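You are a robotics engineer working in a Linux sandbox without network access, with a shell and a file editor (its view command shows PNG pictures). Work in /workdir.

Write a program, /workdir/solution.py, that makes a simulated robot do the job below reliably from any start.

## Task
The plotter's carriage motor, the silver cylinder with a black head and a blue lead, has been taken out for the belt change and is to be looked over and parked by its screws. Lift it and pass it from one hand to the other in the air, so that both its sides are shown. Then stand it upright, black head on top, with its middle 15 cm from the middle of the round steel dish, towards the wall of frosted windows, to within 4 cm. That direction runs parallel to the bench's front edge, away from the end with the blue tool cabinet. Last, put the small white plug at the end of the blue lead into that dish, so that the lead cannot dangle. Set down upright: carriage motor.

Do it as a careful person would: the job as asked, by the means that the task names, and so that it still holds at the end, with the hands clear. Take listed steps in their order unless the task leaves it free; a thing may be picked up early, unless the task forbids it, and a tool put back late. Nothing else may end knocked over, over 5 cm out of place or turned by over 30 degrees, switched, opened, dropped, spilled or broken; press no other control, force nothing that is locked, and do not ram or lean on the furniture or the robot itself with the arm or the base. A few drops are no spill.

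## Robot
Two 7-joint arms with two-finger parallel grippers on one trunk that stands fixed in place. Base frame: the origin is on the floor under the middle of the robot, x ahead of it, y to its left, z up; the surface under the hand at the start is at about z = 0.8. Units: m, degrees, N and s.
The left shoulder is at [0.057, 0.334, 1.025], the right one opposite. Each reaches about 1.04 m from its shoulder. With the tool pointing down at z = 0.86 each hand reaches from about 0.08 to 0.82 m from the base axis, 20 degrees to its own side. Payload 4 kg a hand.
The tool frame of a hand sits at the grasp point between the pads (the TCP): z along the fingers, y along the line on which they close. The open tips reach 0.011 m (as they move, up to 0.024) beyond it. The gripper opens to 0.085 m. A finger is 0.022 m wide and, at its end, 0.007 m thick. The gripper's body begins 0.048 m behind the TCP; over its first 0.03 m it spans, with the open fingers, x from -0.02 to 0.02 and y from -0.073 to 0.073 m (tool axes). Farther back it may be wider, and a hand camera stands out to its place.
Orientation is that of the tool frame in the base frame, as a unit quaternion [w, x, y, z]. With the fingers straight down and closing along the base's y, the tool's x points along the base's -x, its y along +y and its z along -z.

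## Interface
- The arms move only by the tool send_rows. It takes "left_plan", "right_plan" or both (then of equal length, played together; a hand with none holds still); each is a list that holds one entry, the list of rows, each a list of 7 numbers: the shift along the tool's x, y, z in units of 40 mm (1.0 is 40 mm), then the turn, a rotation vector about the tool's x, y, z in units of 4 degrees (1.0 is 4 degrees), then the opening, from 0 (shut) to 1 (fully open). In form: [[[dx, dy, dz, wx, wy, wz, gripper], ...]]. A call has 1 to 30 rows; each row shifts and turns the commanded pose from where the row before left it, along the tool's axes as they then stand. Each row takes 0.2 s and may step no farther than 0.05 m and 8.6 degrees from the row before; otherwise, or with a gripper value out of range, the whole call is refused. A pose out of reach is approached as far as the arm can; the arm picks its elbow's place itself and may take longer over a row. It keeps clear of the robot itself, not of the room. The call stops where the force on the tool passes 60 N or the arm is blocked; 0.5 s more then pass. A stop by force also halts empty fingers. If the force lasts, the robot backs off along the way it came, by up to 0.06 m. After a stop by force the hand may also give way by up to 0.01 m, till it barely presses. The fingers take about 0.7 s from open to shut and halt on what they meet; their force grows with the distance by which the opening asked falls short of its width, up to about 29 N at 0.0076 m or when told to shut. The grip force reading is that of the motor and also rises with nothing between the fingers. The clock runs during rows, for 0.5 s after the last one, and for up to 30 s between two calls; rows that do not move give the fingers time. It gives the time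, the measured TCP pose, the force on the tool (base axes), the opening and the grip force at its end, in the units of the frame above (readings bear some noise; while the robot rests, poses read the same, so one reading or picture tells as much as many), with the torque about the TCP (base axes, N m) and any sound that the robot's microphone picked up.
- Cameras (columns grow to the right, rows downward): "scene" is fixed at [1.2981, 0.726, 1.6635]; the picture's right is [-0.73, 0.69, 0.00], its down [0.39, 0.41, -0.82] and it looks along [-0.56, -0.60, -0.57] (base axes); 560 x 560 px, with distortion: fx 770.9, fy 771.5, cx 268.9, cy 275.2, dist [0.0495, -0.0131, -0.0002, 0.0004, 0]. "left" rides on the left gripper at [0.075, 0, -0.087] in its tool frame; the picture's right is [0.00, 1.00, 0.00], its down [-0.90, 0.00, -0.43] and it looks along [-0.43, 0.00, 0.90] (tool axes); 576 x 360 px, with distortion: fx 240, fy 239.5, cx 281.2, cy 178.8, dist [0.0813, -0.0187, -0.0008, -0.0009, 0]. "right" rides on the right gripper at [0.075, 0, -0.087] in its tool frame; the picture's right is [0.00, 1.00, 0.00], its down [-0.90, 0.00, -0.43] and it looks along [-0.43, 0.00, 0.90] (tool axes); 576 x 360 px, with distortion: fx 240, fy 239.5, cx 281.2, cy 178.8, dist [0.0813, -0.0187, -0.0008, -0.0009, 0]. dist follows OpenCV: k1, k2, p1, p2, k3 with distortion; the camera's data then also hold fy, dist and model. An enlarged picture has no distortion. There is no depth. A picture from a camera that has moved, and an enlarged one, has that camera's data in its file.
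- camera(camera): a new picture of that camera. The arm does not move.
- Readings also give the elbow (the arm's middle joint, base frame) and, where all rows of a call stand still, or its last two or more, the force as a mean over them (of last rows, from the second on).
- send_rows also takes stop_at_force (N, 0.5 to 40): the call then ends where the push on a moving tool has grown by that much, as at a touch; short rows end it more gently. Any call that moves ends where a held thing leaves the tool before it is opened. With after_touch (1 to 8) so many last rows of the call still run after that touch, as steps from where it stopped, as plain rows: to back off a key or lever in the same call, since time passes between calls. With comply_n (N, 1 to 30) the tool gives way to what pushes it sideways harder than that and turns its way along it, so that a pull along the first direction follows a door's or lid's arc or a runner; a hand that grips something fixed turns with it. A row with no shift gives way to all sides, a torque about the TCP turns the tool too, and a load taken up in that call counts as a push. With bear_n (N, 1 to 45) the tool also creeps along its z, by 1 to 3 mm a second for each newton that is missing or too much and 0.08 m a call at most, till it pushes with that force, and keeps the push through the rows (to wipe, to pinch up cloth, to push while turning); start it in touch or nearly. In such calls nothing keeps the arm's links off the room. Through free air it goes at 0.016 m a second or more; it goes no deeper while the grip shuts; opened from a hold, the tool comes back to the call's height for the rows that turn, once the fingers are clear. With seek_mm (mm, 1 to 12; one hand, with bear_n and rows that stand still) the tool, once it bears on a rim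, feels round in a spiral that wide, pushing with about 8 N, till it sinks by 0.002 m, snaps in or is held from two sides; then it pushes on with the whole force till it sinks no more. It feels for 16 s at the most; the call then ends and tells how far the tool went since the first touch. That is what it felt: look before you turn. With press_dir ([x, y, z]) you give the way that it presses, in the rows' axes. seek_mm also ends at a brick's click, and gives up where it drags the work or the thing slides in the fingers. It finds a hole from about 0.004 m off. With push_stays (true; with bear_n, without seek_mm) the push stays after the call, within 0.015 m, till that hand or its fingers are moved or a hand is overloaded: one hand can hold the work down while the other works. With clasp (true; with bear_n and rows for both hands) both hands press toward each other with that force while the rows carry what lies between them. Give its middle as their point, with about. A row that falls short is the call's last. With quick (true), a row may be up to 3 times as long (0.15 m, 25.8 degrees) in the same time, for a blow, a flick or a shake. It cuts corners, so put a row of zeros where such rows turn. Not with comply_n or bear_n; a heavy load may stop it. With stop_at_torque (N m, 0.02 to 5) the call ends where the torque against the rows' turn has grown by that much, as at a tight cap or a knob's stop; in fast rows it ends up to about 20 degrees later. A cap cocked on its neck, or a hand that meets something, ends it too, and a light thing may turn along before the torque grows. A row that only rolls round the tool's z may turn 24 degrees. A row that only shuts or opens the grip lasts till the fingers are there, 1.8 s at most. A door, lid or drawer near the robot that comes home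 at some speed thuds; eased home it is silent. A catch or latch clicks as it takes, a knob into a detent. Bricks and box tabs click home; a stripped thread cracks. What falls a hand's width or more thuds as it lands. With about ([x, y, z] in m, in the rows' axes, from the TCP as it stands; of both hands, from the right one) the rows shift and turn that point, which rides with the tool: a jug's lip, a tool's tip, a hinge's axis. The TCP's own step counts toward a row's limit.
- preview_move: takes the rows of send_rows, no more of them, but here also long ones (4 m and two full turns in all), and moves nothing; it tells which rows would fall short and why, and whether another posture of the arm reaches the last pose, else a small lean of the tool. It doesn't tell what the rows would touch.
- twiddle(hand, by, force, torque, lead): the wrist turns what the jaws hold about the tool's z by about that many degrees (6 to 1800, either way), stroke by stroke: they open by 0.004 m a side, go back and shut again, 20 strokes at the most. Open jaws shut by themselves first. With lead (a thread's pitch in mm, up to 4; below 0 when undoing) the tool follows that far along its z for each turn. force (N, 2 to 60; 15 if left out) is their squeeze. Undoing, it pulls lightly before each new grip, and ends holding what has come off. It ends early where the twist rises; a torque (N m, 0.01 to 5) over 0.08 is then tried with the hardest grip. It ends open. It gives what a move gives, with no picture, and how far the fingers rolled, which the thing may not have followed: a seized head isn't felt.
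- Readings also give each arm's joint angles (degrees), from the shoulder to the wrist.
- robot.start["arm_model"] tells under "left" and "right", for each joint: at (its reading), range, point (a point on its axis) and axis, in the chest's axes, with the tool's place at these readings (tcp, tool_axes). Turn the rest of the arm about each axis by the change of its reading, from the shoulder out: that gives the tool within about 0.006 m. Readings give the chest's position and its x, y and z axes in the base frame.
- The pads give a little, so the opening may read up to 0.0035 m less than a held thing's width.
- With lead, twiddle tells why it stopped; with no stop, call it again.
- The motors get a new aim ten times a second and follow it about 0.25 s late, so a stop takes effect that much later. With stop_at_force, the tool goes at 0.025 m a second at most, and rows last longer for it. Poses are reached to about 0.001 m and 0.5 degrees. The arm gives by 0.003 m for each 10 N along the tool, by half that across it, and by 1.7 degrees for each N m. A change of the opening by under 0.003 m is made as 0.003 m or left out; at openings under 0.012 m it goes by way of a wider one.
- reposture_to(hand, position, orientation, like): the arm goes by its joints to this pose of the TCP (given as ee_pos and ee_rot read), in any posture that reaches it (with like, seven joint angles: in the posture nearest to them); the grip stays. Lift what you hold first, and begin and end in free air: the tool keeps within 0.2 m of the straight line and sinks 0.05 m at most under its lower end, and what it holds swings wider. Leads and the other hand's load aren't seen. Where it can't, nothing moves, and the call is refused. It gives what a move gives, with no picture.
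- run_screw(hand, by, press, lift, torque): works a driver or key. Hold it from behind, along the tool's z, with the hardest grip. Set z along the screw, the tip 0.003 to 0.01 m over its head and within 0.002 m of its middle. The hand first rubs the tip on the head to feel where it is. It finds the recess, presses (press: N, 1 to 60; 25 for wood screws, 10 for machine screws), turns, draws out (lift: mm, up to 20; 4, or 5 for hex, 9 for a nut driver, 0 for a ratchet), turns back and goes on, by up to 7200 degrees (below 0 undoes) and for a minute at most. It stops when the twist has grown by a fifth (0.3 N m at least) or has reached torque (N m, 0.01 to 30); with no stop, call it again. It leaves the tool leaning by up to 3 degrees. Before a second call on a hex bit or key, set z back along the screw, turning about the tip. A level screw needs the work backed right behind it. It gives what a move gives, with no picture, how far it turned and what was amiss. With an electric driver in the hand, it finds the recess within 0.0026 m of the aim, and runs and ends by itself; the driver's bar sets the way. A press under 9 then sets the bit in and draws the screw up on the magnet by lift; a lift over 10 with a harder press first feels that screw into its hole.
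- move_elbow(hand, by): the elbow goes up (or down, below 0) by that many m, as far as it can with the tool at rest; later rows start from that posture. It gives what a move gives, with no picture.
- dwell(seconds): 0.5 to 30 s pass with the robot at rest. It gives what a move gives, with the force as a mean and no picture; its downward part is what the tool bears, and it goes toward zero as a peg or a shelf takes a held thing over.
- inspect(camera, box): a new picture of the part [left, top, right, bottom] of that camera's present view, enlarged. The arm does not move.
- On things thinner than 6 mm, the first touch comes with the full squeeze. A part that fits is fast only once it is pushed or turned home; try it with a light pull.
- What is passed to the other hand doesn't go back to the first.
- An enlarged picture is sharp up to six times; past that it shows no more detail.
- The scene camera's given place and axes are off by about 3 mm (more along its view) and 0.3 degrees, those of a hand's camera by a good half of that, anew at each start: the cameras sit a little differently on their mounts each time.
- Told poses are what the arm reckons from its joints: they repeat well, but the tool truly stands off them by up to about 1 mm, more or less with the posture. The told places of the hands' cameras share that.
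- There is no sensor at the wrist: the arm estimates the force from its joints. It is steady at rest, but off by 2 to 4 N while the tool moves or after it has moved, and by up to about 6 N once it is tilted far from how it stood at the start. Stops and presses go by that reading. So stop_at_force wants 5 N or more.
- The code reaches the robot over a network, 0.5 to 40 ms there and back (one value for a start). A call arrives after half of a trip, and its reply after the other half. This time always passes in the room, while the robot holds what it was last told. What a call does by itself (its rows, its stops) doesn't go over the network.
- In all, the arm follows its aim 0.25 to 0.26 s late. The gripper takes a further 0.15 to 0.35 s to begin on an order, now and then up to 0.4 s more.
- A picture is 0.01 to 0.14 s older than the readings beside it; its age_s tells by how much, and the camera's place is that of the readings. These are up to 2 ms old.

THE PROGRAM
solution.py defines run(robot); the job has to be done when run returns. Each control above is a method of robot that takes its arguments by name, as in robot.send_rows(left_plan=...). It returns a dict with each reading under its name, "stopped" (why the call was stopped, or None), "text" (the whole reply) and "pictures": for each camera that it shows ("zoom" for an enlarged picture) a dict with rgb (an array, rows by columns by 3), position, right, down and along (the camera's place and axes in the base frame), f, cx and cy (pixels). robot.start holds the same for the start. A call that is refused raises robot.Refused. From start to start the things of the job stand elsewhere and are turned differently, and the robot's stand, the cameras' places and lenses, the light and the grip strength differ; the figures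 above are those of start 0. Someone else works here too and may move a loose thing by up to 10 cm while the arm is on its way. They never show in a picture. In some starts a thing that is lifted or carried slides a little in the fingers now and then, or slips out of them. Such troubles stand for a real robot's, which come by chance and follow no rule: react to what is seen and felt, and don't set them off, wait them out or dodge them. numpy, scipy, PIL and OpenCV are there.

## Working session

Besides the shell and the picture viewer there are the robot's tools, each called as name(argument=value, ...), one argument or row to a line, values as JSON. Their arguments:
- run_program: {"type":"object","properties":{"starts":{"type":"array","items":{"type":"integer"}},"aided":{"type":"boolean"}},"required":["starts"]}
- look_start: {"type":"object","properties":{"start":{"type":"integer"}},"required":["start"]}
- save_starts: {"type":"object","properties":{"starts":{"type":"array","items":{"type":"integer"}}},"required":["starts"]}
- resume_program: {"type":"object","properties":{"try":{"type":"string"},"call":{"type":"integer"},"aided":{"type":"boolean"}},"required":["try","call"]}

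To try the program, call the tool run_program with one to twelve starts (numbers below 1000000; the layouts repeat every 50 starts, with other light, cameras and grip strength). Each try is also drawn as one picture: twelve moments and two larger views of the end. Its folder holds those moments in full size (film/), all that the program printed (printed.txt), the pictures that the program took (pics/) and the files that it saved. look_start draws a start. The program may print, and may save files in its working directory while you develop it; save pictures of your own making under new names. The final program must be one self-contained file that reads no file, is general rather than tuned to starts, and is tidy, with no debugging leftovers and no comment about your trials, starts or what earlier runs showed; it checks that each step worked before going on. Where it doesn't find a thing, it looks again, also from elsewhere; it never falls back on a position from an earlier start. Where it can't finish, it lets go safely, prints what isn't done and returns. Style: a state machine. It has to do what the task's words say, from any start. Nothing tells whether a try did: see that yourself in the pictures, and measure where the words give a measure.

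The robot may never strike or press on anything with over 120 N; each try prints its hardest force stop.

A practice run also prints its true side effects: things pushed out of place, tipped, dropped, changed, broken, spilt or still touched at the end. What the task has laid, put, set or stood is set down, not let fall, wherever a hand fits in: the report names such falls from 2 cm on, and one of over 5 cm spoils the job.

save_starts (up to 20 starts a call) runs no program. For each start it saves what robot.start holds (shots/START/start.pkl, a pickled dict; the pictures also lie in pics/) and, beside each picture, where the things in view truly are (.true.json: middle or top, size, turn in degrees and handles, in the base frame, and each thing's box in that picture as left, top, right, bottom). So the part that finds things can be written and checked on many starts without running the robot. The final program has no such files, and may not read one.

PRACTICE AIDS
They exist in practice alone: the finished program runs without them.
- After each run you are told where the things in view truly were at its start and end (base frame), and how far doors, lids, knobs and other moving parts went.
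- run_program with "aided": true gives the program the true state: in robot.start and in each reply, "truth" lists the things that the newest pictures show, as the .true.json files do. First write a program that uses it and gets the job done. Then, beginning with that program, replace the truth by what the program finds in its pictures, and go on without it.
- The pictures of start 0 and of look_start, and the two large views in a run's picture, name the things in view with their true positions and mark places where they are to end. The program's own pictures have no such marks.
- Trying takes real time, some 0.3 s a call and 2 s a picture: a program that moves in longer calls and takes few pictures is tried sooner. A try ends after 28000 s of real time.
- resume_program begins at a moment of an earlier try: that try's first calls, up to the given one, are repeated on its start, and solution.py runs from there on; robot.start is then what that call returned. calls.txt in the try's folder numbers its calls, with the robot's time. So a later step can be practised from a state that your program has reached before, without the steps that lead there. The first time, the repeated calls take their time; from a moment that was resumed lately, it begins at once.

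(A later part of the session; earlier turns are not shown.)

```bash
cd /workdir && cat parts/10_geometry.py parts/20_robot.py
```

```text
"""Pass the carriage motor from hand to hand, stand it beside the dish, put its plug in the dish.

Lengths are in metres and angles in degrees. A pose is a 4 x 4 matrix. The motor's own frame has
its origin in the middle of the can's foot, z up the shaft and -x where the lead leaves.
"""
import enum
import itertools
from collections import Counter, namedtuple

import cv2
import numpy as np
from scipy import ndimage, optimize, spatial, stats
from scipy.spatial.transform import Rotation

HANDS = ("left", "right")
OTHER = {"left": "right", "right": "left"}
SIDE = {"left": 1.0, "right": -1.0}
MM = 0.001

BENCH_Z = 0.8
FULL_OPENING = 0.085
PARKING_DISTANCE = 0.15


# ---------------------------------------------------------------------------------------- poses

def pose(rotation=np.eye(3), position=(0, 0, 0)):
    result = np.eye(4)
    result[:3, :3], result[:3, 3] = rotation, position
    return result


def shift(x=0.0, y=0.0, z=0.0):
    return pose(position=(x, y, z))


def turn(x=0.0, y=0.0, z=0.0):
    return pose(Rotation.from_rotvec([x, y, z], degrees=True).as_matrix())


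def aim(azimuth, pitch, camera_up=True):
    """Tool attitude: fingers along the azimuth, pitched down, closing on a level line."""
    return turn(z=azimuth) @ turn(y=90 + pitch) @ turn(z=180 * camera_up)


def raised(frame, height):
    return shift(z=height) @ frame


def inverse(frame):
    return np.linalg.inv(frame)


def carry(frame, points):
    return np.asarray(points) @ frame[:3, :3].T + frame[:3, 3]


def rotation_between(a, b):
    return Rotation.from_matrix(a[:3, :3].T @ b[:3, :3]).as_rotvec(degrees=True)


def apart(a, b):
    """Distance and angle between two poses."""
    return np.linalg.norm(a[:3, 3] - b[:3, 3]), np.linalg.norm(rotation_between(a, b))


def blend(a, b, share):
    rotation = a[:3, :3] @ turn(*share * rotation_between(a, b))[:3, :3]
    return pose(rotation, a[:3, 3] + share * (b[:3, 3] - a[:3, 3]))


def subdivide(poses, parts):
    """The same path with each leg cut into parts."""
    return [blend(a, b, k / parts) for a, b in zip(poses, poses[1:]) for k in range(parts)] + [poses[-1]]


def bearing(vector):
    return np.degrees(np.arctan2(vector[1], vector[0]))


def heading(angle):
    return np.array([np.cos(np.radians(angle)), np.sin(np.radians(angle)), 0.0])


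def wrap(angle):
    return (angle + 180) % 360 - 180


def lean(frame):
    return np.degrees(np.arccos(np.clip(frame[2, 2], -1, 1)))


def yaw(frame):
    return bearing(frame[:2, 0])


def circle(radius, count=24, centre=(0, 0)):
    angles = np.arange(count) * 2 * np.pi / count
    return np.c_[np.cos(angles), np.sin(angles)] * radius + centre


# --------------------------------------------------------------------------------------- shapes

BLACK, SILVER, WHITE, MIXED = range(4)


def prism(outline, low, high):
    """Corners of an upright prism that is given in millimetres."""
    return np.array([(x, y, z) for z in (low, high) for x, y in outline]) * MM


CAN_WIDTH, HEAD_WIDTH = 0.048, 0.058
MOTOR_MIDDLE = np.array([0.011, 0.0146, 0.059])
LEAD_EXIT = np.array([-0.024, 0.0, 0.012])
CAN = prism(circle(24), 0, 82)
HEAD_PARTS = [
    (BLACK, prism(circle(27), 82, 105)),
    (BLACK, prism([(-19, 18), (-16, 47), (-10, 54), (1, 54), (10, 51), (17, 44), (24, 26), (22, 16)], 87, 105)),
    (BLACK, prism([(-24, 10), (-30, 8), (-32.5, -3), (-29, -14), (-22, -15)], 92, 104)),
    (BLACK, prism([(26, 11), (49, 11), (49, 9), (40, 1), (27, -1)], 90, 103)),
    (BLACK, prism([(42, 9), (42, 19), (46, 20), (49, 17), (49, 9)], 90, 105)),
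    (BLACK, prism(circle(6, 8, (-8, 45)), 78, 87)),
    (BLACK, prism(circle(3, 6, (-8, 45)), 68, 78)),
    (WHITE, prism([(25, 44), (38, 44), (38, 22), (32, 16), (27, 16)], 102, 104)),
    (WHITE, prism([(38, 44), (54, 53), (54, 34), (38, 28)], 101, 103)),
    (WHITE, prism([(53, 34), (53, 55), (55, 55), (55, 34)], 101, 117)),
    (MIXED, prism([(-8, 49), (-8, 56), (53, 56), (53, 49)], 108, 116)),
    (MIXED, prism(circle(4, 8), 105, 115)),
    (MIXED, prism(circle(9, 12), 115, 130)),
    *[(WHITE, prism(circle(4, 10, screw), 106, 109)) for screw in ((-21.5, -6), (18, 7), (-14, 30.5))],
]
MOTOR_PARTS = [(SILVER, CAN), *HEAD_PARTS]


def on_head(hold):
    """Whether this pose of a tool on the motor holds its head rather than its can."""
    return hold[2, 3] > 0.082


def prism_skin(corners):
    """Points along a prism's outline, at several heights."""
    low, high = np.split(corners, 2)
    outline = np.concatenate([np.linspace(a, b, int(np.linalg.norm(b - a) / 0.006) + 1, endpoint=False)
                              for a, b in zip(low, np.roll(low, -1, axis=0))])
    rise = high[0] - low[0]
    return np.concatenate([outline + share * rise for share in np.linspace(0, 1, 2 + int(rise[2] / 0.012))])


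HEAD_SKIN = np.concatenate([prism_skin(corners) for _, corners in HEAD_PARTS])
MOTOR_SKIN = np.concatenate([HEAD_SKIN, prism_skin(CAN)])

DISH_RADIUS, DISH_FLOOR = 0.055, 0.007
DISH = np.concatenate([prism(circle(radius, 36), height, height)[:36] for radius, height in ((55, 27), (44, 0))])
DISH_PARTS = [(SILVER, DISH)]
DISH_SKIN = np.concatenate([DISH[:36], (DISH[:36] + DISH[36:]) / 2])

PLUG_WIDTH = 0.012
PLUG_PARTS = [(WHITE, prism([(-9, -6), (9, -6), (9, 6), (-9, 6)], 0, 12))]


def tip_reach(opening):
    """How far the finger tips stand beyond the TCP; they swing forward as they close."""
    return np.sqrt(0.0575 ** 2 - (opening / 2 - 0.0057) ** 2) - 0.0332


class Gripper:
    """A hand at some opening, as boxes in its tool frame. The first four boxes are the pads."""

    def __init__(self, opening):
        half, tip = opening / 2 / MM, tip_reach(opening) / MM
        finger = [(11, half, half + 8, tip - 21, tip), (11, half, half + 13, tip - 37, tip - 16),
                  (14, half, half + 31, tip - 56, tip - 35), (20, half - 6, half + 14, -60, tip - 39),
                  (14, half, 73, -92, tip - 53)]
        boxes = [(-x, x, *sorted((s * near, s * far)), back, front)
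                 for x, near, far, back, front in finger for s in (1, -1)]
        boxes += [(-20, 20, -42, 42, -103, -48), (-38, 38, -38, 38, -150, -103), (-44, 44, -44, 44, -350, -150),
                  (-56, -35, -20, 20, -118, -82), (66, 98, -13, 13, -113, -83), (35, 70, -5, 5, -125, -103),
                  (35, 82, -45, 45, -172, -145)]
        limits = np.array(boxes, np.float32).reshape(-1, 3, 2) * MM
        self.centres, self.halves = limits.mean(2), np.ptp(limits, axis=2) / 2
        self.corners = [np.array(list(itertools.product(*box))) for box in limits]
        self.skin = np.concatenate([self._faces(box) for box in limits])

    @staticmethod
    def _faces(box):
        ticks = [np.linspace(low, high, 2 + int((high - low) / 0.012)) for low, high in box]
        points = np.array(list(itertools.product(*ticks)))
        return points[np.isclose(points[..., None], box).any((1, 2))]

    def clearance(self, tools, points, first_box=0):
        """Least distance between the points and the hand at any of these poses, up to 3 cm."""
        points = np.concatenate([carry(inverse(tool), points) for tool in tools]).astype(np.float32)
        points = points[(np.abs(points[:, :2]) < 0.13).all(1) & (points[:, 2] < 0.06)]
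        beyond = np.abs(points[:, None] - self.centres[first_box:]) - self.halves[first_box:]
        distance = np.linalg.norm(np.maximum(beyond, 0), axis=2) + np.minimum(beyond.max(2), 0)
        return float(distance.min(initial=0.03))


FINGER_PARTS = [(label, prism([(x, side * y) for x in xs for y in ys], *zs)) for side in (1, -1)
                for label, xs, ys, zs in ((BLACK, (-12.2, 8.8), (43.3, 50.5), (-26, 11)),
                                          (MIXED, (-15, 15), (46, 75), (-45, -6)),
                                          (MIXED, (-15, 15), (38, 60), (-45, -22)))]
PLUG_OPENING, LAYING_OPENING = 0.034, 0.021
OPEN_HAND, CAN_HAND, HEAD_HAND = Gripper(FULL_OPENING), Gripper(CAN_WIDTH), Gripper(HEAD_WIDTH)
PLUG_HAND, LAYING_HAND = Gripper(PLUG_OPENING), Gripper(LAYING_OPENING)


# ---------------------------------------------------------------------------------------- robot

class Chain:
    """Kinematics of one arm, for many postures at once."""

    REST = np.radians([0, 45, -15, 80, 0, 0, 0])
    PULL = np.array([0, 0, 0.02, 0, 0.006, 0.006, 0.006]) ** 2
    SEEDS = np.radians([[0, 45, -15, 80, roll, bend, 0] for roll in (-60, 60) for bend in (-60, 60)])

    def __init__(self, model, chest):
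        self.zero = np.radians(model["at"])
        self.axes = np.array(model["axis"]) @ chest[:3, :3].T
        self.axes /= np.linalg.norm(self.axes, axis=1, keepdims=True)
        self.pivots = carry(chest, model["point"])
        self.tool = chest @ pose(np.array(model["tool_axes"]).T, model["tcp"])
        self.low, self.high = np.radians(model["range"]).T
        self.shoulder = self.pivots[1]

    def forward(self, joints):
        """Tool poses, joint axes and joint positions."""
        frame = np.tile(np.eye(4), (len(joints), 1, 1))
        axes, pivots = [], []
        for axis, pivot, angle in zip(self.axes, self.pivots, (joints - self.zero).T):
            axes.append(frame[:, :3, :3] @ axis)
            pivots.append(frame[:, :3, :3] @ pivot + frame[:, :3, 3])
            frame[:, :3, :3] = frame[:, :3, :3] @ Rotation.from_rotvec(np.outer(angle, axis)).as_matrix()
            frame[:, :3, 3] = pivots[-1] - frame[:, :3, :3] @ pivot
        return frame @ self.tool, np.stack(axes, 1), np.stack(pivots, 1)

    def track(self, goals, joints, rounds=12):
        """Postures near the given ones that reach the goals, and their strain (infinite if none does)."""
        for _ in range(rounds):
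            tools, axes, pivots = self.forward(joints)
            twist = Rotation.from_matrix(goals[:, :3, :3] @ tools[:, :3, :3].transpose(0, 2, 1)).as_rotvec()
            error = np.c_[goals[:, :3, 3] - tools[:, :3, 3], 0.25 * twist]
            slopes = np.concatenate([np.cross(axes, tools[:, None, :3, 3] - pivots), 0.25 * axes], 2)
            stiffness = slopes @ slopes.transpose(0, 2, 1) + np.diag(self.PULL + 4e-4)
            drive = slopes @ error[..., None] + (self.PULL * (self.REST - joints))[..., None]
            step = np.linalg.solve(stiffness, drive)[..., 0]
            step /= np.maximum(1, np.abs(step).max(1, keepdims=True) / 0.5)
            joints = np.clip(joints + step, self.low + 0.05, self.high - 0.05)
        room = np.minimum(joints - self.low, self.high - joints)
        strain = (np.maximum(0, 1 - room / 0.45) ** 2).sum(1) + np.maximum(0, 1.25 - pivots[:, 3, 2]) * 4
        return joints, np.where(np.linalg.norm(error, axis=1) < 0.003, strain, np.inf)

    def solve(self, goals):
        """The least strained posture for each goal, and that strain."""
        goals, count = np.asarray(goals), len(self.SEEDS)
        joints, strain = self.track(np.repeat(goals, count, 0), np.tile(self.SEEDS, (len(goals), 1)), 30)
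        best = strain.reshape(-1, count).argmin(1) + count * np.arange(len(goals))
        return joints[best], strain[best]

    def follow(self, paths, joints):
        """The worst strain along each path of poses, all of equal length."""
        worst = np.zeros(len(paths))
        for goals in np.asarray(paths).transpose(1, 0, 2, 3):
            joints, strain = self.track(goals, joints)
            worst = np.maximum(worst, strain)
        return worst


class Rig:
    """The robot, with its latest readings."""

    ROW_TIME, ROW_SHIFT, ROW_TURN, MOST_ROWS = 0.2, 0.04, 4.0, 30

    def __init__(self, robot):
        self.robot, self.readings = robot, dict(robot.start)
        chest = pose(np.array(self.readings["chest axes"]).T, self.readings["chest position"])
        self.chains = {hand: Chain(self.readings["arm_model"][hand], chest) for hand in HANDS}
        self.openings = {hand: 1.0 for hand in HANDS}

    def call(self, control, **arguments):
        reply = getattr(self.robot, control)(**arguments)
        self.readings.update(reply)
        return reply

    def tool(self, hand):
        rotation = Rotation.from_quat(np.roll(self.readings[hand + "_ee_rot"], -1))
        return pose(rotation.as_matrix(), self.readings[hand + "_ee_pos"])

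    def joints(self, hand):
        return np.radians(self.readings[hand + "_joint angles"])

    def width(self, hand):
        return self.readings[hand + "_width"]

    def force(self, hand):
        return np.array(self.readings[hand + "_ft_force"])

    def _rows(self, hand, poses):
        rows = []
        for here, there in zip(poses, poses[1:]):
            step = (inverse(here) @ there)[:3, 3] / self.ROW_SHIFT
            rows.append([*step.tolist(), *(rotation_between(here, there) / self.ROW_TURN).tolist(),
                         self.openings[hand]])
        return rows

    def move_both(self, goals, speed=0.15, **options):
        """Move hands straight to their goals, easing in and out. Returns why it stopped early, or None."""
        starts = {hand: self.tool(hand) for hand in goals}
        distance, angle = np.max([apart(starts[hand], goals[hand]) for hand in goals], axis=0)
        count = int(np.ceil(max(distance / speed, angle / min(36, 300 * speed)) / self.ROW_TIME)) + 2
        pace = np.minimum(3, np.minimum(np.arange(1, count + 1), np.arange(count, 0, -1)))
        shares = np.r_[0, np.cumsum(pace)] / pace.sum()
        plans = {hand: self._rows(hand, [blend(starts[hand], goals[hand], share) for share in shares])
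                 for hand in goals}
        for first in range(0, count, self.MOST_ROWS):
            part = {hand + "_plan": [rows[first:first + self.MOST_ROWS]] for hand, rows in plans.items()}
            stopped = self.call("send_rows", **part, **options)["stopped"]
            if stopped:
                return stopped
        return None

    def move(self, hand, goal, speed=0.15, **options):
        return self.move_both({hand: goal}, speed, **options)

    def reposture(self, hand, goal, joints):
        """Go to a pose in free air by way of the joints. Returns whether the arm got there."""
        orientation = np.roll(Rotation.from_matrix(goal[:3, :3]).as_quat(), 1)
        try:
            self.call("reposture_to", hand=hand, position=goal[:3, 3].tolist(),
                      orientation=orientation.tolist(), like=np.degrees(joints).tolist())
        except self.robot.Refused:
            return False
        return self.at(hand, goal)

    def at(self, hand, goal, distance=0.01, angle=4.0):
        off_by, turned_by = apart(self.tool(hand), goal)
        return off_by < distance and turned_by < angle

    def grip(self, hand, *widths):
        """Drive the fingers to each of these widths in turn. Returns the width that is read then."""
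        shares = [float(np.clip(width / FULL_OPENING, 0, 1)) for width in widths]
        self.call("send_rows", **{hand + "_plan": [[[0, 0, 0, 0, 0, 0, share] for share in shares]]})
        self.openings[hand] = shares[-1]
        return self.width(hand)
```

```bash
cd /workdir && cat parts/30_views.py parts/32_fitting.py parts/33_eyes.py parts/35_finding.py
```

```text
# ------------------------------------------------------------------------------------- pictures

class Lens:
    """Where a camera stands and how it maps the room to pixels."""

    def __init__(self, frame, picture):
        self.frame, self.shape = frame, picture["rgb"].shape[:2]
        self.focal = np.array([picture["f"], picture.get("fy", picture["f"])])
        self.centre = np.array([picture["cx"], picture["cy"]])
        self.radial = picture.get("dist", (0.0, 0.0))[:2]

    @staticmethod
    def frame_of(picture):
        return pose(np.array([picture[axis] for axis in ("right", "down", "along")]).T, picture["position"])

    def depth(self, points):
        return (points - self.frame[:3, 3]) @ self.frame[:3, 2]

    def project(self, points):
        local = (points - self.frame[:3, 3]) @ self.frame[:3, :3]
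        flat = local[..., :2] / np.maximum(local[..., 2:], 0.005)
        square = np.minimum((flat ** 2).sum(-1, keepdims=True), 2.5)
        return flat * (1 + square * (self.radial[0] + square * self.radial[1])) * self.focal + self.centre

    def read(self, image, points):
        """An image's values where it shows these points; NaN outside it."""
        return look_up(image, self.project(points))

    def paint(self, canvas, corners, value):
        """Fill the outline of a convex body."""
        pixels = np.rint(np.clip(self.project(corners), -8000, 8000) * 8).astype(np.int32)
        cv2.fillConvexPoly(canvas, cv2.convexHull(pixels), value, shift=3)

    def silhouette(self, bodies, margin=0):
        canvas = np.zeros(self.shape, np.uint8)
        for corners in bodies:
            if self.depth(corners).min() > 0.002:
                self.paint(canvas, corners, 1)
        return cv2.dilate(canvas, np.ones((2 * margin + 1,) * 2)) > 0


def look_up(image, pixels):
    return cv2.remap(image, pixels.astype(np.float32), None, cv2.INTER_LINEAR, borderValue=(np.nan,) * 4)


def local_mean(values, weights, reach):
    """The weighted mean of an image around each pixel, tending to its overall mean where weights are few."""
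    sums, counts = (cv2.GaussianBlur(cv2.resize(image, None, fx=1 / 8, fy=1 / 8, interpolation=cv2.INTER_AREA),
                                     (0, 0), reach / 8) for image in (values * weights[..., None], weights))
    overall = sums.sum((0, 1)) / (counts.sum() + 1e-6)
    return cv2.resize((sums + 0.02 * overall) / (counts[..., None] + 0.02), weights.shape[::-1])


def against_bench(rgb, hidden):
    """How much lighter, greyer and greener each pixel is than the wooden bench around it."""
    red, green, blue = np.log(cv2.GaussianBlur(rgb.astype(np.float32), (0, 0), 0.7) + 6).transpose(2, 0, 1)
    colours = np.dstack([(red + green + blue) / 3, red - blue, green - (red + blue) / 2])
    wood = (colours[..., 0] > 3.5) & (colours[..., 1] > 0.15) & (np.abs(colours[..., 2] - 0.04) < 0.12) & ~hidden
    if wood.any():
        wood &= (np.abs(colours - np.median(colours[wood], axis=0)) < (0.7, 0.13, 0.06)).all(2)
    bench = local_mean(colours, wood.astype(np.float32), 40)
    light, warmth, tint = (colours - bench).transpose(2, 0, 1)
    return light, -warmth / np.maximum(bench[..., 1], 0.2), tint


class View(Lens):
    """A picture, turned into maps of what each pixel looks like. Pixels behind the hands are NaN."""

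    def __init__(self, frame, picture, hands):
        super().__init__(frame, picture)
        self.hidden = self.silhouette(hands, margin=2)
        light, grey, tint = against_bench(picture["rgb"], self.hidden)
        neutral = np.clip(grey, 0, 1) * np.clip(3 - np.abs(tint) / 0.08, 0, 1)
        self.looks = np.dstack([0.5 * neutral + 0.5 * np.clip(-light, -0.5, 1),
                                np.maximum(neutral, np.clip(np.abs(light) / 0.9, 0, 0.8)),
                                0.5 * neutral + np.clip(light, -0.7, 0.5)])
        self.light = self.masked(light)
        self.bare = self.masked((np.abs(grey) < 0.33) & (np.abs(tint) < 0.07) & (np.abs(light + 0.3) < 0.8))
        self.blue = self.masked((grey > 1.6) & (tint < -0.12))
        self.blurred = {}

    def masked(self, image):
        image = image.astype(np.float32)
        image[self.hidden] = np.nan
        return image

    def soft_looks(self, blur):
        """How black, silver and white each pixel looks, blurred over so many pixels."""
        if blur not in self.blurred:
            self.blurred[blur] = self.masked(cv2.GaussianBlur(self.looks, (0, 0), blur))
        return self.blurred[blur]

# -------------------------------------------------------------------------------------- fitting

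Fit = namedtuple("Fit", "score pose")


class Outline:
    """Probes along the visible edges of a model, as one view shows it near some pose."""

    def __init__(self, view, parts, guess):
        self.view = view
        eye = carry(inverse(guess), view.frame[:3, 3])
        self.scale = view.focal[0] / max(view.depth(carry(guess, parts[0][1].max(0) * (0, 0, 1))), 0.05)
        parts = sorted(parts, key=lambda part: -abs(part[1][:, 2].mean() - eye[2]))
        canvas, probes = np.full(view.shape, len(parts), np.uint8), []
        for index, (_, corners) in enumerate(parts):
            view.paint(canvas, carry(guess, corners), index)
            probes.append(self._around(corners, guess, index))
        self.points, self.normals, owners = map(np.concatenate, zip(*probes))
        labels = np.array([label for label, _ in parts] + [-1])
        pixels = view.project(carry(guess, self.points))
        inside, outside = (labels[ndimage.map_coordinates(canvas, (pixels + side * self.normals).T[::-1], order=0, mode="nearest")]
                           for side in (-1.5, 2.0))
        keep = (inside == labels[owners]) & (outside != inside) & (inside != MIXED) & (outside != MIXED)
        keep &= np.isfinite(look_up(view.bare, pixels[None])[0])
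        self.points, self.normals, self.labels = self.points[keep], self.normals[keep], inside[keep]

    def _around(self, corners, guess, index):
        pixels = self.view.project(carry(guess, corners))
        hull = cv2.convexHull(pixels.astype(np.float32), returnPoints=False)[:, 0]
        hull = np.r_[hull, hull[0]]
        sides = np.diff(pixels[hull], axis=0)
        lengths = np.linalg.norm(sides, axis=1) + 1e-9
        marks = np.r_[0, np.cumsum(lengths)]
        places = np.interp(np.arange(0.001, marks[-1] / self.scale, 0.003) * self.scale, marks, np.arange(len(hull)))
        side, share = places.astype(int), places[:, None] % 1
        points = corners[hull[side]] * (1 - share) + corners[hull[side + 1]] * share
        return points, (sides[:, ::-1] * (1, -1) / lengths[:, None])[side], np.full(len(side), index)

    def contrast(self, poses, blur):
        """For each pose, the summed step in looks from outside the edges to inside them."""
        if not len(self.points):
            return np.zeros(len(poses))
        reach = float(np.clip(np.round(blur * self.scale), 1, 24))
        pixels = self.view.project(self.points @ poses[:, :3, :3].transpose(0, 2, 1) + poses[:, None, :3, 3])
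        looks = self.view.soft_looks(0.6 * reach)
        step = look_up(looks, pixels - reach * self.normals) - look_up(looks, pixels + reach * self.normals)
        return np.nansum(np.minimum(step[:, np.arange(len(self.points)), self.labels], 0.6), axis=1) / 0.6


def agreement(outlines, poses, blur):
    return sum(outline.contrast(poses, blur) for outline in outlines) / (sum(len(o.points) for o in outlines) + 10)


def displaced(guess, frame, changes):
    """The guess, shifted and turned in the given frame by each row of changes."""
    moves = np.tile(np.eye(4), (len(changes), 1, 1))
    moves[:, :3, :3], moves[:, :3, 3] = Rotation.from_rotvec(changes[:, 3:], degrees=True).as_matrix(), changes[:, :3]
    return frame @ moves @ inverse(frame) @ guess


def refine(views, parts, guess, doubt, frame=None, blurs=(0.006, 0.003, 0.0018), rounds=7):
    """The pose near the guess that fits the views best.

    doubt says how far the guess may be off along and about the axes of the frame (by default its own).
    """
    frame, doubt = guess if frame is None else frame, np.array(doubt)
    random = np.random.default_rng(0)
    mean, scatter = np.zeros(6), np.eye(6)
    for blur in blurs:
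        outlines = [Outline(view, parts, displaced(guess, frame, mean[None] * doubt)[0]) for view in views]
        for _ in range(rounds):
            trials = np.vstack([mean, random.multivariate_normal(mean, scatter, 90)])
            scores = agreement(outlines, displaced(guess, frame, trials * doubt), blur)
            best = trials[np.argsort(0.002 * (trials ** 2).sum(1) - scores)[:12]] - mean
            mean, scatter = mean + best.mean(0), 0.35 * scatter + 0.65 * best.T @ best / len(best)
        scatter = scatter + 0.02 * np.eye(6)
    found = displaced(guess, frame, mean[None] * doubt)
    return Fit(float(agreement([Outline(view, parts, found[0]) for view in views], found, blurs[-1])[0]), found[0])


def best_of(fits):
    return max(fits, key=lambda fit: fit.score, default=Fit(0.0, None))


class Eyes:
    """Takes pictures. The open fingers in the first ones show how each hand camera sits on its mount."""

    def __init__(self, rig):
        self.rig, self.samples = rig, rig.readings["pictures"]
        self.told = {hand: inverse(rig.tool(hand)) @ Lens.frame_of(self.samples[hand]) for hand in HANDS}
        self.mounts = {hand: self._mount(hand) for hand in HANDS}

    def _mount(self, hand):
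        view = View(self.told[hand], self.samples[hand], [])
        fingers = refine([view], FINGER_PARTS, np.eye(4), (0.003, 0.003, 0.003, 0, 0, 0),
                         blurs=(0.003, 0.0015, 0.001, 0.001))
        return inverse(fingers.pose) @ self.told[hand] if fingers.score > 0.4 else self.told[hand]

    def lens(self, camera):
        sample = self.samples[camera]
        return Lens(self.rig.tool(camera) @ self.mounts[camera] if camera in HANDS else Lens.frame_of(sample), sample)

    def _view(self, camera, picture, depth):
        """The view in a new picture, in which the hands hide whatever lies beyond the depth."""
        lens, frame = self.lens(camera), Lens.frame_of(picture)
        frame[:3, 3] = lens.frame[:3, 3]
        boxes = [carry(self.rig.tool(hand), corners)
                 for hand in HANDS for corners in Gripper(min(self.rig.width(hand), FULL_OPENING)).corners]
        return View(frame, picture, [box for box in boxes if lens.depth(box).mean() < depth])

    def wide(self, camera):
        return self._view(camera, self.rig.call("camera", camera=camera)["pictures"][camera], np.inf)

    def close_up(self, hand, point, radius):
        """An enlarged view of the ball about the point."""
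        lens = self.lens(hand)
        size, depth = np.array(lens.shape[::-1]), max(lens.depth(point), 0.05)
        half = size * np.clip(lens.focal[1] * radius / depth / size[1], 1 / 12, 1 / 2)
        middle = np.clip(lens.project(point), half, size - half)
        box = np.rint([*(middle - half), *(middle + half)]).astype(int).tolist()
        return self._view(hand, self.rig.call("inspect", camera=hand, box=box)["pictures"]["zoom"], depth)


# -------------------------------------------------------------------------------------- finding

def plane(xs, ys, height):
    """A grid of points at this height over the bench, with a row for each x."""
    return np.stack(np.broadcast_arrays(xs[:, None], ys[None], BENCH_Z + height), -1)


def plane_around(centre, radius, cell, height):
    ticks = np.arange(-radius, radius + cell / 2, cell)
    return plane(centre[0] + ticks, centre[1] + ticks, height)


def mean_of(maps):
    """The mean of what the views show; points that few of them see tend to zero."""
    maps = np.array(maps)
    return np.nansum(maps, 0) / (np.isfinite(maps).sum(0) + 0.3)


def looks_at(views, label, points):
    return mean_of([view.read(view.soft_looks(1), points)[..., label] for view in views])


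def spot_contrast(image, inner, ring):
    """How much a disc stands out from the ring around it; radii in pixels."""
    distance = np.hypot(*np.mgrid[-ring[1]:ring[1] + 1, -ring[1]:ring[1] + 1])
    disc, band = distance <= inner, (distance >= ring[0]) & (distance <= ring[1])
    return cv2.filter2D(image.astype(np.float32), -1, disc / disc.sum() - band / band.sum())


def peaks(image, points, spacing, count):
    """The points at which the image has its highest local maxima."""
    tops = (image == ndimage.maximum_filter(image, 2 * spacing + 1)) & (image > 0.08)
    return points[tops][np.argsort(-image[tops])[:count]]


WORK_XS, WORK_YS = np.arange(0.25, 1.15, 0.005), np.arange(-0.5, 0.55, 0.005)


def on_bench(point):
    return shift(point[0], point[1], BENCH_Z)


def fit_dish(views, guess, doubt=0.008):
    return refine(views, DISH_PARTS, guess, (doubt, doubt, 0, 0, 0, 0))


def dish_candidates(views):
    points = plane(WORK_XS, WORK_YS, 0.018)
    roundness = spot_contrast(looks_at(views, SILVER, points), 10, (13, 15))
    return [fit_dish(views, on_bench(point)) for point in peaks(roundness, points, 10, 3)]


def fit_standing_motor(views, guess, doubt=0.008, yaw_doubt=10):
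    return refine(views, MOTOR_PARTS, guess, (doubt, doubt, 0, 0, 0, yaw_doubt))


def fit_any_yaw(views, guess):
    return best_of(fit_standing_motor(views, guess @ turn(z=turned), yaw_doubt=20) for turned in range(0, 360, 45))


def motor_candidates(views):
    points = plane(WORK_XS, WORK_YS, 0.097)
    head = spot_contrast(looks_at(views, BLACK, points), 6, (12, 15))
    can = spot_contrast(looks_at(views, SILVER, plane(WORK_XS, WORK_YS, 0.04)), 4, (12, 15))
    return [fit_any_yaw(views, on_bench(point)) for point in peaks(head + 0.5 * can, points, 10, 3)]


def seated(hold):
    """What becomes of a hold on the can when the motor slides down until its head rests on the fingers."""
    return shift(hold[0, 3], hold[1, 3], 0.068) @ aim(bearing(hold[:3, 2]), 0)


def fit_held_motor(views, tool, hold):
    """Where the motor is now, given the hold that the hand last had on it."""
    holds = [hold] if on_head(hold) else subdivide([hold, seated(hold)], 2)
    return best_of(refine(views, MOTOR_PARTS, tool @ inverse(guess), (0.005, 0.0015, 0.005, 3, 5, 3), tool)
                   for guess in holds)


def plug_candidates(views, motor, dish):
    """Small white spots within the lead's reach, other than on the motor or in the dish."""
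    points = plane_around(motor[:3, 3], 0.33, 0.003, 0.008)
    whiteness = spot_contrast(looks_at(views, WHITE, points), 2, (5, 7))
    from_motor, from_dish = (np.linalg.norm(points - thing[:3, 3], axis=2) for thing in (motor, dish))
    return peaks(whiteness * (from_motor > 0.03) * (from_motor < 0.32) * (from_dish > DISH_RADIUS), points, 6, 4)


def lead_at(views, points):
    """The share of these points at which the blue lead shows."""
    return float(mean_of([view.read(view.blue, points) for view in views]).mean())


def fit_plug(views, point):
    """The plug near the point, with its x pointing away from the lead. A spot without a lead scores nothing."""
    found = best_of(refine(views, PLUG_PARTS, on_bench(point) @ turn(z=turned), (0.005, 0.005, 0, 0, 0, 25),
                           blurs=(0.004, 0.002, 0.0012)) for turned in (0, 45, 90, 135))
    behind = plane(np.arange(-0.026, -0.008, 0.001), np.arange(-0.009, 0.0095, 0.001), 0.006 - BENCH_Z)
    ends = [found.pose, found.pose @ turn(z=180)]
    lead = best_of(Fit(lead_at(views, carry(end, behind)), end) for end in ends)
    return Fit(found.score if lead.score > 0.015 else 0.0, lead.pose)


def lead_in_dish(views, dish):
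    """Whether the blue lead shows well inside the rim of the dish, in each of the views."""
    points = plane_around(dish[:3, 3], DISH_RADIUS, 0.001, 0.018)
    inside = points[np.linalg.norm(points - dish[:3, 3], axis=2) < DISH_RADIUS - 0.008][None]
    return all(lead_at([view], inside) > 0.0008 for view in views)


def free_places(views, dish):
    """The smoothest places on the floor of the dish, which are those away from the screws."""
    points = plane_around(dish[:3, 3], DISH_RADIUS, 0.001, 0.007)
    radius = np.linalg.norm((points - dish[:3, 3])[..., :2], axis=2)
    lights = [np.nan_to_num(view.read(view.light, points)) for view in views]
    detail = sum(np.abs(light - cv2.medianBlur(light, 5)) + np.abs(light - cv2.GaussianBlur(light, (0, 0), 3))
                 for light in lights)
    clutter = cv2.GaussianBlur(detail * (radius < 0.034), (0, 0), 8)
    return peaks((1 - clutter / clutter.max()) * (radius < 0.022), points, 8, 3)


class Bench:
    """The bench's front edge, and how high things stand on it: whatever no view shows bare wood through."""

    CELL = 0.01
    CELLS = plane(WORK_XS[::2], WORK_YS[::2], 0)

    def __init__(self, views):
        bare = [cv2.erode(cv2.dilate(np.nan_to_num(view.bare), np.ones((5, 5))),
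                          np.ones((2 * round(view.focal[0] / 200) + 5,) * 2)) for view in views]
        clear = [np.any([view.read(image, self.CELLS + (0, 0, level)) > 0.5 for view, image in zip(views, bare)], 0)
                 for level in np.arange(0, 0.2, self.CELL)]
        x, y = self.CELLS[..., 0], self.CELLS[..., 1]
        slope, front = stats.theilslopes(x[ndimage.binary_opening(clear[0], np.ones((3, 3))).argmax(0), 0], y[0])[:2]
        self.leftward = heading(90 - np.degrees(np.arctan(slope)))
        self.top = x > front + slope * y + 0.03
        self.heights, solid = np.zeros(x.shape), ndimage.binary_erosion(self.top, border_value=1)
        for index, layer in enumerate(clear):
            solid = ndimage.binary_dilation(solid) & ~layer
            self.heights[solid] = (index + 0.5) * self.CELL
        self.things = {}

    def forget(self, points, margin):
        """Clear the cells around these points."""
        distance = spatial.cKDTree(points[:, :2]).query(self.CELLS[..., :2])[0]
        self.heights[distance < margin] = 0

    def is_free(self, point, radius):
        """Whether the bench is bare all round the point."""
        near = np.linalg.norm((self.CELLS - point)[..., :2], axis=2) < radius
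        others = [np.linalg.norm((skin - point)[:, :2], axis=1).min() for skin in self.things.values()]
        return near.any() and self.top[near].all() and self.heights[near].max() < self.CELL and min(others, default=1) > radius

    def hindrance(self, shape, tools):
        """The cost of having the hand at these poses."""
        points = np.concatenate([carry(tool, shape.skin) for tool in tools])
        points = points[points[:, 2] < BENCH_Z + 0.23]
        tops = np.where(self.heights > self.CELL, self.heights, -0.004)
        cells = ((points - self.CELLS[0, 0])[:, :2] / self.CELL).T
        under = ndimage.map_coordinates(ndimage.maximum_filter(tops, 3), cells, order=0, mode="nearest")
        return crowding(min([(points[:, 2] - BENCH_Z - under).min(initial=1.0),
                             *(shape.clearance(tools, skin) for skin in self.things.values())]))
```

```bash
cd /workdir && cat dev/wrap.py dev/rec.py dev/show.py dev/build.sh dev/env.py; ls runs/012_start13; grep -v "candidates\|fit_standing\|fit_any\|fit_dish" runs/012_start13/log.txt | cut -c1-170 | head -30
```

```text
def _fm(M): return 'None' if M is None else '%s y%d t%.0f'%(np.round(M[:3,3]*1000).astype(int).tolist(),yaw(M),lean(M))
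def _err(M,T,at=(0,0,0.097)):
    d=(carry(M,at)-carry(T,at))*1000;r=rotation_between(T,M);return 'err(%.0f,%.0f,%.0f t%.0f y%.0f)'%(*d,np.hypot(r[0],r[1]),r[2])
def run(robot):
    import time,traceback
    job=Job(robot);rec=Recorder(job.rig);trace=[];G=globals()
    def wrap_state(name):
        f=getattr(job,name)
        def g():
            rec.tag='%s%d'%(name,job.visits[State[name.upper()]]);c=time.process_time();r=f();trace.append(name[0]+name.partition('_')[2][:1])
            t=rec.truth;s='-> %s cpu %.0f w %.4f %.4f'%(r and r.name,time.process_time()-c,job.rig.width('left'),job.rig.width('right'))
            if 'carriage motor' in t: s+=' true M '+_fm(true_motor(t))
            if 'motor lead plug' in t: s+=' P %s'%t['motor lead plug']['centre']
            rec.say(s);return r
        setattr(job,name,g)
    for st in State:
        wrap_state(st.name.lower())
    def wrap_fit(name,what):
        f=G['_o_'+name]=G.get('_o_'+name,G[name])
        def g(*a,**k):
            depth[0]+=1;r=f(*a,**k);depth[0]-=1
            if depth[0]: return r
            for q in (r if isinstance(r,list) else [r]):
                t=rec.truth;e=''
                try:
                    if what=='M': e=_err(q.pose,true_motor(t))
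                    if what=='P': e=_err(q.pose,true_plug(t),(0,0,0))
                    if what=='D': e=_err(q.pose,on_bench(t['steel parts dish']['centre']),(0,0,0))
                except Exception: pass
                rec.say('  ',name,'%.2f'%q.score,_fm(q.pose),e)
            return r
        G[name]=g
    depth=[0]
    for n,w in _FITS:
        if n in G: wrap_fit(n,w)
    def wrap_plan(name):
        f=getattr(job.planner,name)
        def g(*a,**k):
            pd[0]+=1;r=f(*a,**k);pd[0]-=1
            if not pd[0]:
                d='None' if r is None else '%.1f'%r.cost
                if isinstance(r,Pick): d+=' %s az%d p%d'%(r.hand,bearing(r.grip.hold[:3,2]),lean(r.grip.hold)-89.5)
                if isinstance(r,(Route,Trip)): d+=' end '+_fm(r.path[-1])
                if isinstance(r,Route): d+=' lay%d'%r.lay[0]+(' take z%d tilt%d'%(r.handover.grip.hold[2,3]*1000,lean(r.handover.grip.hold)) if r.handover else '')
                rec.say('  PLAN',name,d)
                if r is None and name!='x':
                    b=job.planner.bench;_pickle.dump(dict(name=name,args=[tuple(x) if isinstance(x,Lay) else x for x in a],spot=job.planner.spot,heights=b.heights,things=b.things),open('none_%s_%s.pkl'%(rec.tag,name),'wb'))
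            return r
        setattr(job.planner,name,g)
    pd=[0]
    for n in('motor_pick','route_to_pass','route_to_stand','stand','put_down','plug_pick','plug_trip'): wrap_plan(n)
    try: job.run()
    except Exception: print(traceback.format_exc()[-900:]);rec.say(traceback.format_exc())
    print(' '.join(trace),'t%.0f'%job.rig.readings['t']);rec.say('TRACE',' '.join(trace))
_FITS=[('dish_candidates','D'),('fit_dish','D'),('motor_candidates','M'),('fit_any_yaw','M'),('fit_standing_motor','M'),('fit_resting_motor','M'),('lying_candidates','M'),('fit_held_motor','M'),('fit_plug','P')]

import pickle as _pickle
class Recorder:
    """dev: wraps rig.call, keeps pictures with truth"""
    def __init__(s,rig):
        s.rig=rig;s.inner=rig.call;rig.call=s.call;s.tag='start';s.truth={};s.f=open('rec.pkl','wb');s.log=open('log.txt','w');s.last={}
        s.take(rig.readings)
    def take(s,r):
        if 'truth' in r: s.last={x['name']:x for x in r['truth']};s.truth.update(s.last)
        for cam,p in (r.get('pictures') or {}).items():
            q=dict(p);q['rgb']=cv2.imencode('.png',p['rgb'])[1]
            _pickle.dump(dict(tag=s.tag,cam=cam,pic=q,t=s.rig.readings['t'],tools={h:s.rig.tool(h) for h in HANDS},widths={h:s.rig.width(h) for h in HANDS},truth=dict(s.truth),fresh=list(s.last)),s.f);s.f.flush()
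    def call(s,control,**a):
        try: r=s.inner(control,**a)
        except Exception as e: s.say('REFUSED',control,str(e)[:200]);raise
        if control in('camera','inspect'): s.take(r)
        elif 'truth' in r: s.truth.update({x['name']:x for x in r['truth']})
        if r.get('stopped'): s.say('STOPPED',control,r['stopped'][:110])
        return r
    def say(s,*a): print('%.1f'%s.rig.readings['t'],s.tag,*a,file=s.log,flush=True)
_MARKS={'left mount screw':(-20.0,-8.0,108),'right mount screw':(18.5,7.5,108),'rear mount screw':(-11,30.5,108)}
def true_motor(t):
    m=t['carriage motor']
    if m['tilt']<1: return shift(*m['centre'])@turn(z=m['yaw'])@shift(*-MOTOR_MIDDLE)
    ax=np.array(t['motor pulley']['axis'],float);ax/=np.linalg.norm(ax);piv=np.array(t['motor pulley']['pivot'])
    d=np.array(m['centre'])-piv;d-=ax*(d@ax);d/=np.linalg.norm(d)
    R=np.column_stack([d,np.cross(ax,d),ax])@turn(z=-bearing(MOTOR_MIDDLE))[:3,:3]
    return pose(R,m['centre'])@shift(*-MOTOR_MIDDLE)
def true_plug(t):
    p=t['motor lead plug'];c=np.array(p['centre']);a=p['yaw']
    if 'motor lead' in t:
        b=bearing(c-np.array(t['motor lead']['corners'][-1]))
        if abs(wrap(a-b))>90: a+=180
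    return shift(c[0],c[1],c[2]-0.006)@turn(z=a)
from env import *
# usage: show.py cols scale run:tag:idx,idx ...
items=[]
for a in sys.argv[3:]:
    run,tag,idx=a.split(':');R=sel(records(run),tag)
    for i in (map(int,idx.split(',')) if idx else range(len(R))): items.append(('%s %s %d %s'%(run[4:],tag,i,R[i]['cam']),pic_of(R[i])['rgb'][:360] if R[i]['cam']!='scene' else cv2.resize(pic_of(R[i])['rgb'],(360,360))))
sheet(items,int(sys.argv[1]),float(sys.argv[2]))
#!/bin/bash
cd /workdir
if [ "$1" = final ]; then cat parts/*.py > solution.py; else cat parts/*.py dev/rec.py dev/wrap.py > solution.py; fi
python -c "import solution" && wc -l solution.py
import sys,time,glob;sys.path.insert(0,'/workdir/dev')
from common import *
for _f in sorted(glob.glob('/workdir/parts/*.py')): exec(compile(open(_f).read(),_f,'exec'))
exec(open('/workdir/dev/rec.py').read())
def view_of(r,target=None):
    p=pic_of(r);L=Lens(Lens.frame_of(p),p)
    B=[carry(r['tools'][h],c) for h in HANDS for c in Gripper(min(r['widths'][h],0.085)).corners]
    if target is not None: B=[b for b in B if L.depth(b).mean()<max(0.05,L.depth(target))]
    v=View(L.frame,p,B);v.rgb=p['rgb'];return v
def sel(R,tag,cam=None): return [r for r in R if r['tag']==tag and cam in(None,r['cam'])]
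def drawn(v,parts,M,im=None):
    im=(v.rgb if im is None else im).copy();o=Outline(v,parts,M)
    im[v.hidden]=im[v.hidden]//2+(40,0,40)
    for q,n,l in zip(v.project(carry(M,o.points)),o.normals,o.labels): cv2.line(im,tuple(np.rint(q).astype(int).tolist()),tuple(np.rint(q+3*n).astype(int).tolist()),[(255,0,0),(0,255,255),(0,255,0)][l],1)
    return im
def err(M,T,at=(0,0,0.097)):
    d=(carry(M,at)-carry(T,at))*1000;r=rotation_between(T,M);return np.r_[d,np.hypot(r[0],r[1]),r[2]]
np.set_printoptions(precision=1,suppress=True,linewidth=200)
calls.txt
film
film.png
log.txt
pics
printed.txt
rec.pkl
solution.py
28.5 survey1 -> FETCH_MOTOR cpu 7 w 0.0851 0.0851 true M [665, -12, 800] y-2 t0 P [0.749, 0.075, 0.806]
28.5 fetch_motor1   PLAN motor_pick 0.9 right az29 p27
68.2 fetch_motor1 -> SURVEY cpu 10 w 0.0851 0.0851 true M [665, -12, 800] y-2 t0 P [0.749, 0.075, 0.806]
92.3 survey2 -> FETCH_MOTOR cpu 7 w 0.0851 0.0851 true M [665, -12, 800] y-2 t0 P [0.749, 0.075, 0.806]
92.3 fetch_motor2   PLAN motor_pick 0.9 right az29 p27
131.7 fetch_motor2 -> SURVEY cpu 9 w 0.0851 0.0851 true M [665, -12, 800] y-2 t0 P [0.749, 0.075, 0.806]
156.3 survey3 -> FETCH_MOTOR cpu 7 w 0.0851 0.0851 true M [665, -12, 800] y-2 t0 P [0.749, 0.075, 0.806]
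156.3 fetch_motor3   PLAN motor_pick 0.9 right az29 p27
192.1 fetch_motor3 -> SURVEY cpu 9 w 0.0851 0.0851 true M [665, -12, 800] y-2 t0 P [0.749, 0.075, 0.806]
215.9 survey4 -> FETCH_MOTOR cpu 6 w 0.0851 0.0851 true M [665, -12, 800] y-2 t0 P [0.749, 0.075, 0.806]
215.9 fetch_motor4   PLAN motor_pick 0.9 right az29 p27
255.3 fetch_motor4 -> SURVEY cpu 10 w 0.0851 0.0851 true M [665, -12, 800] y-2 t0 P [0.749, 0.075, 0.806]
279.9 survey5 -> FETCH_MOTOR cpu 7 w 0.0851 0.0851 true M [665, -12, 800] y-2 t0 P [0.749, 0.075, 0.806]
279.9 fetch_motor5   PLAN motor_pick 0.9 right az29 p27
319.0 fetch_motor5 -> SURVEY cpu 10 w 0.0851 0.0851 true M [665, -12, 800] y-2 t0 P [0.749, 0.075, 0.806]
343.3 survey6 -> FETCH_MOTOR cpu 7 w 0.0851 0.0851 true M [665, -12, 800] y-2 t0 P [0.749, 0.075, 0.806]
343.3 fetch_motor6   PLAN motor_pick 0.9 right az29 p27
383.2 fetch_motor6 -> SURVEY cpu 10 w 0.0851 0.0851 true M [665, -12, 800] y-2 t0 P [0.749, 0.075, 0.806]
409.0 survey7 -> FETCH_MOTOR cpu 7 w 0.0851 0.0851 true M [665, -12, 800] y-2 t0 P [0.749, 0.075, 0.806]
409.0 fetch_motor7   PLAN motor_pick 0.9 right az29 p27
444.4 fetch_motor7 -> SURVEY cpu 9 w 0.0851 0.0851 true M [665, -12, 800] y-2 t0 P [0.749, 0.075, 0.806]
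468.0 survey8 -> FETCH_MOTOR cpu 6 w 0.0851 0.0851 true M [665, -12, 800] y-2 t0 P [0.749, 0.075, 0.806]
468.0 fetch_motor8   PLAN motor_pick 0.9 right az29 p27
506.8 fetch_motor8 -> SURVEY cpu 10 w 0.0851 0.0851 true M [665, -12, 800] y-2 t0 P [0.749, 0.075, 0.806]
532.7 survey9 -> FETCH_MOTOR cpu 7 w 0.0851 0.0851 true M [665, -12, 800] y-2 t0 P [0.749, 0.075, 0.806]
532.7 fetch_motor9   PLAN motor_pick 0.9 right az29 p27
571.5 fetch_motor9 -> SURVEY cpu 10 w 0.0851 0.0851 true M [665, -12, 800] y-2 t0 P [0.749, 0.075, 0.806]
595.7 survey10 -> FETCH_MOTOR cpu 7 w 0.0851 0.0851 true M [665, -12, 800] y-2 t0 P [0.749, 0.075, 0.806]
595.7 fetch_motor10   PLAN motor_pick 0.9 right az29 p27
635.8 fetch_motor10 -> SURVEY cpu 10 w 0.0851 0.0851 true M [665, -12, 800] y-2 t0 P [0.749, 0.075, 0.806]
```

```bash
cd /workdir && grep "fetch_motor[12] " runs/012_start13/log.txt | cut -c1-170; sed -n 1,60p runs/012_start13/calls.txt | cut -c1-200
```

```text
28.5 fetch_motor1   PLAN motor_pick 0.9 right az29 p27
52.9 fetch_motor1    fit_standing_motor 0.50 [670, -14, 800] y-1 t0 err(4,-2,0 t0 y0)
55.0 fetch_motor1    fit_standing_motor 0.43 [671, -12, 800] y-2 t0 err(5,0,-0 t0 y-0)
56.9 fetch_motor1    fit_standing_motor 0.33 [674, -10, 800] y-2 t0 err(8,3,-0 t0 y-1)
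58.6 fetch_motor1    fit_standing_motor 0.29 [670, -7, 800] y-3 t0 err(5,5,-0 t0 y-2)
61.3 fetch_motor1    fit_standing_motor 0.25 [668, -18, 800] y-13 t0 err(2,-6,-0 t0 y-12)
68.2 fetch_motor1 -> SURVEY cpu 10 w 0.0851 0.0851 true M [665, -12, 800] y-2 t0 P [0.749, 0.075, 0.806]
92.3 fetch_motor2   PLAN motor_pick 0.9 right az29 p27
116.5 fetch_motor2    fit_standing_motor 0.50 [669, -14, 800] y-1 t0 err(4,-2,0 t0 y0)
118.6 fetch_motor2    fit_standing_motor 0.42 [671, -12, 800] y-2 t0 err(5,-0,0 t0 y-0)
120.5 fetch_motor2    fit_standing_motor 0.34 [673, -9, 800] y-3 t0 err(8,3,0 t0 y-1)
122.1 fetch_motor2    fit_standing_motor 0.28 [671, -8, 800] y-4 t0 err(5,5,0 t0 y-2)
124.8 fetch_motor2    fit_standing_motor 0.23 [668, -18, 800] y-13 t0 err(2,-6,-0 t0 y-12)
131.7 fetch_motor2 -> SURVEY cpu 9 w 0.0851 0.0851 true M [665, -12, 800] y-2 t0 P [0.749, 0.075, 0.806]
1 3.2 s send_rows
2 7.5 s reposture_to
3 11.7 s reposture_to
4 11.7 s camera
5 11.8 s camera
6 11.9 s camera
7 15.4 s send_rows
8 15.5 s camera
9 15.6 s camera
10 17.7 s send_rows
11 17.8 s camera
12 17.9 s camera
13 21.2 s send_rows
14 21.2 s inspect
15 21.3 s inspect
16 28.5 s send_rows
17 28.6 s inspect
18 28.7 s inspect
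19 44.2 s reposture_to
20 49.9 s reposture_to
21 51.8 s send_rows
22 52.9 s send_rows
23 53.0 s inspect
24 55.0 s send_rows
25 55.0 s inspect
26 56.9 s send_rows
27 56.9 s inspect
28 58.6 s send_rows
29 58.6 s inspect
30 61.3 s send_rows
31 61.3 s inspect
32 62.9 s send_rows
33 64.5 s send_rows
34 66.2 s send_rows
35 68.2 s send_rows
36 69.7 s send_rows
37 75.9 s reposture_to
38 75.9 s camera
39 76.0 s camera
40 76.1 s camera
41 79.4 s send_rows
42 79.5 s camera
43 79.6 s camera
44 81.8 s send_rows
45 81.8 s camera
46 81.9 s camera
47 85.7 s send_rows
48 85.8 s inspect
49 85.8 s inspect
50 92.3 s send_rows
51 92.4 s inspect
52 92.5 s inspect
53 108.1 s reposture_to
54 113.6 s reposture_to
55 115.3 s send_rows
56 116.5 s send_rows
57 116.5 s inspect
58 118.6 s send_rows
59 118.6 s inspect
60 120.5 s send_rows
```

```bash
cd /workdir/dev && python show.py 3 0.8 012_start13:fetch_motor1:
```

```text
(no output)
```

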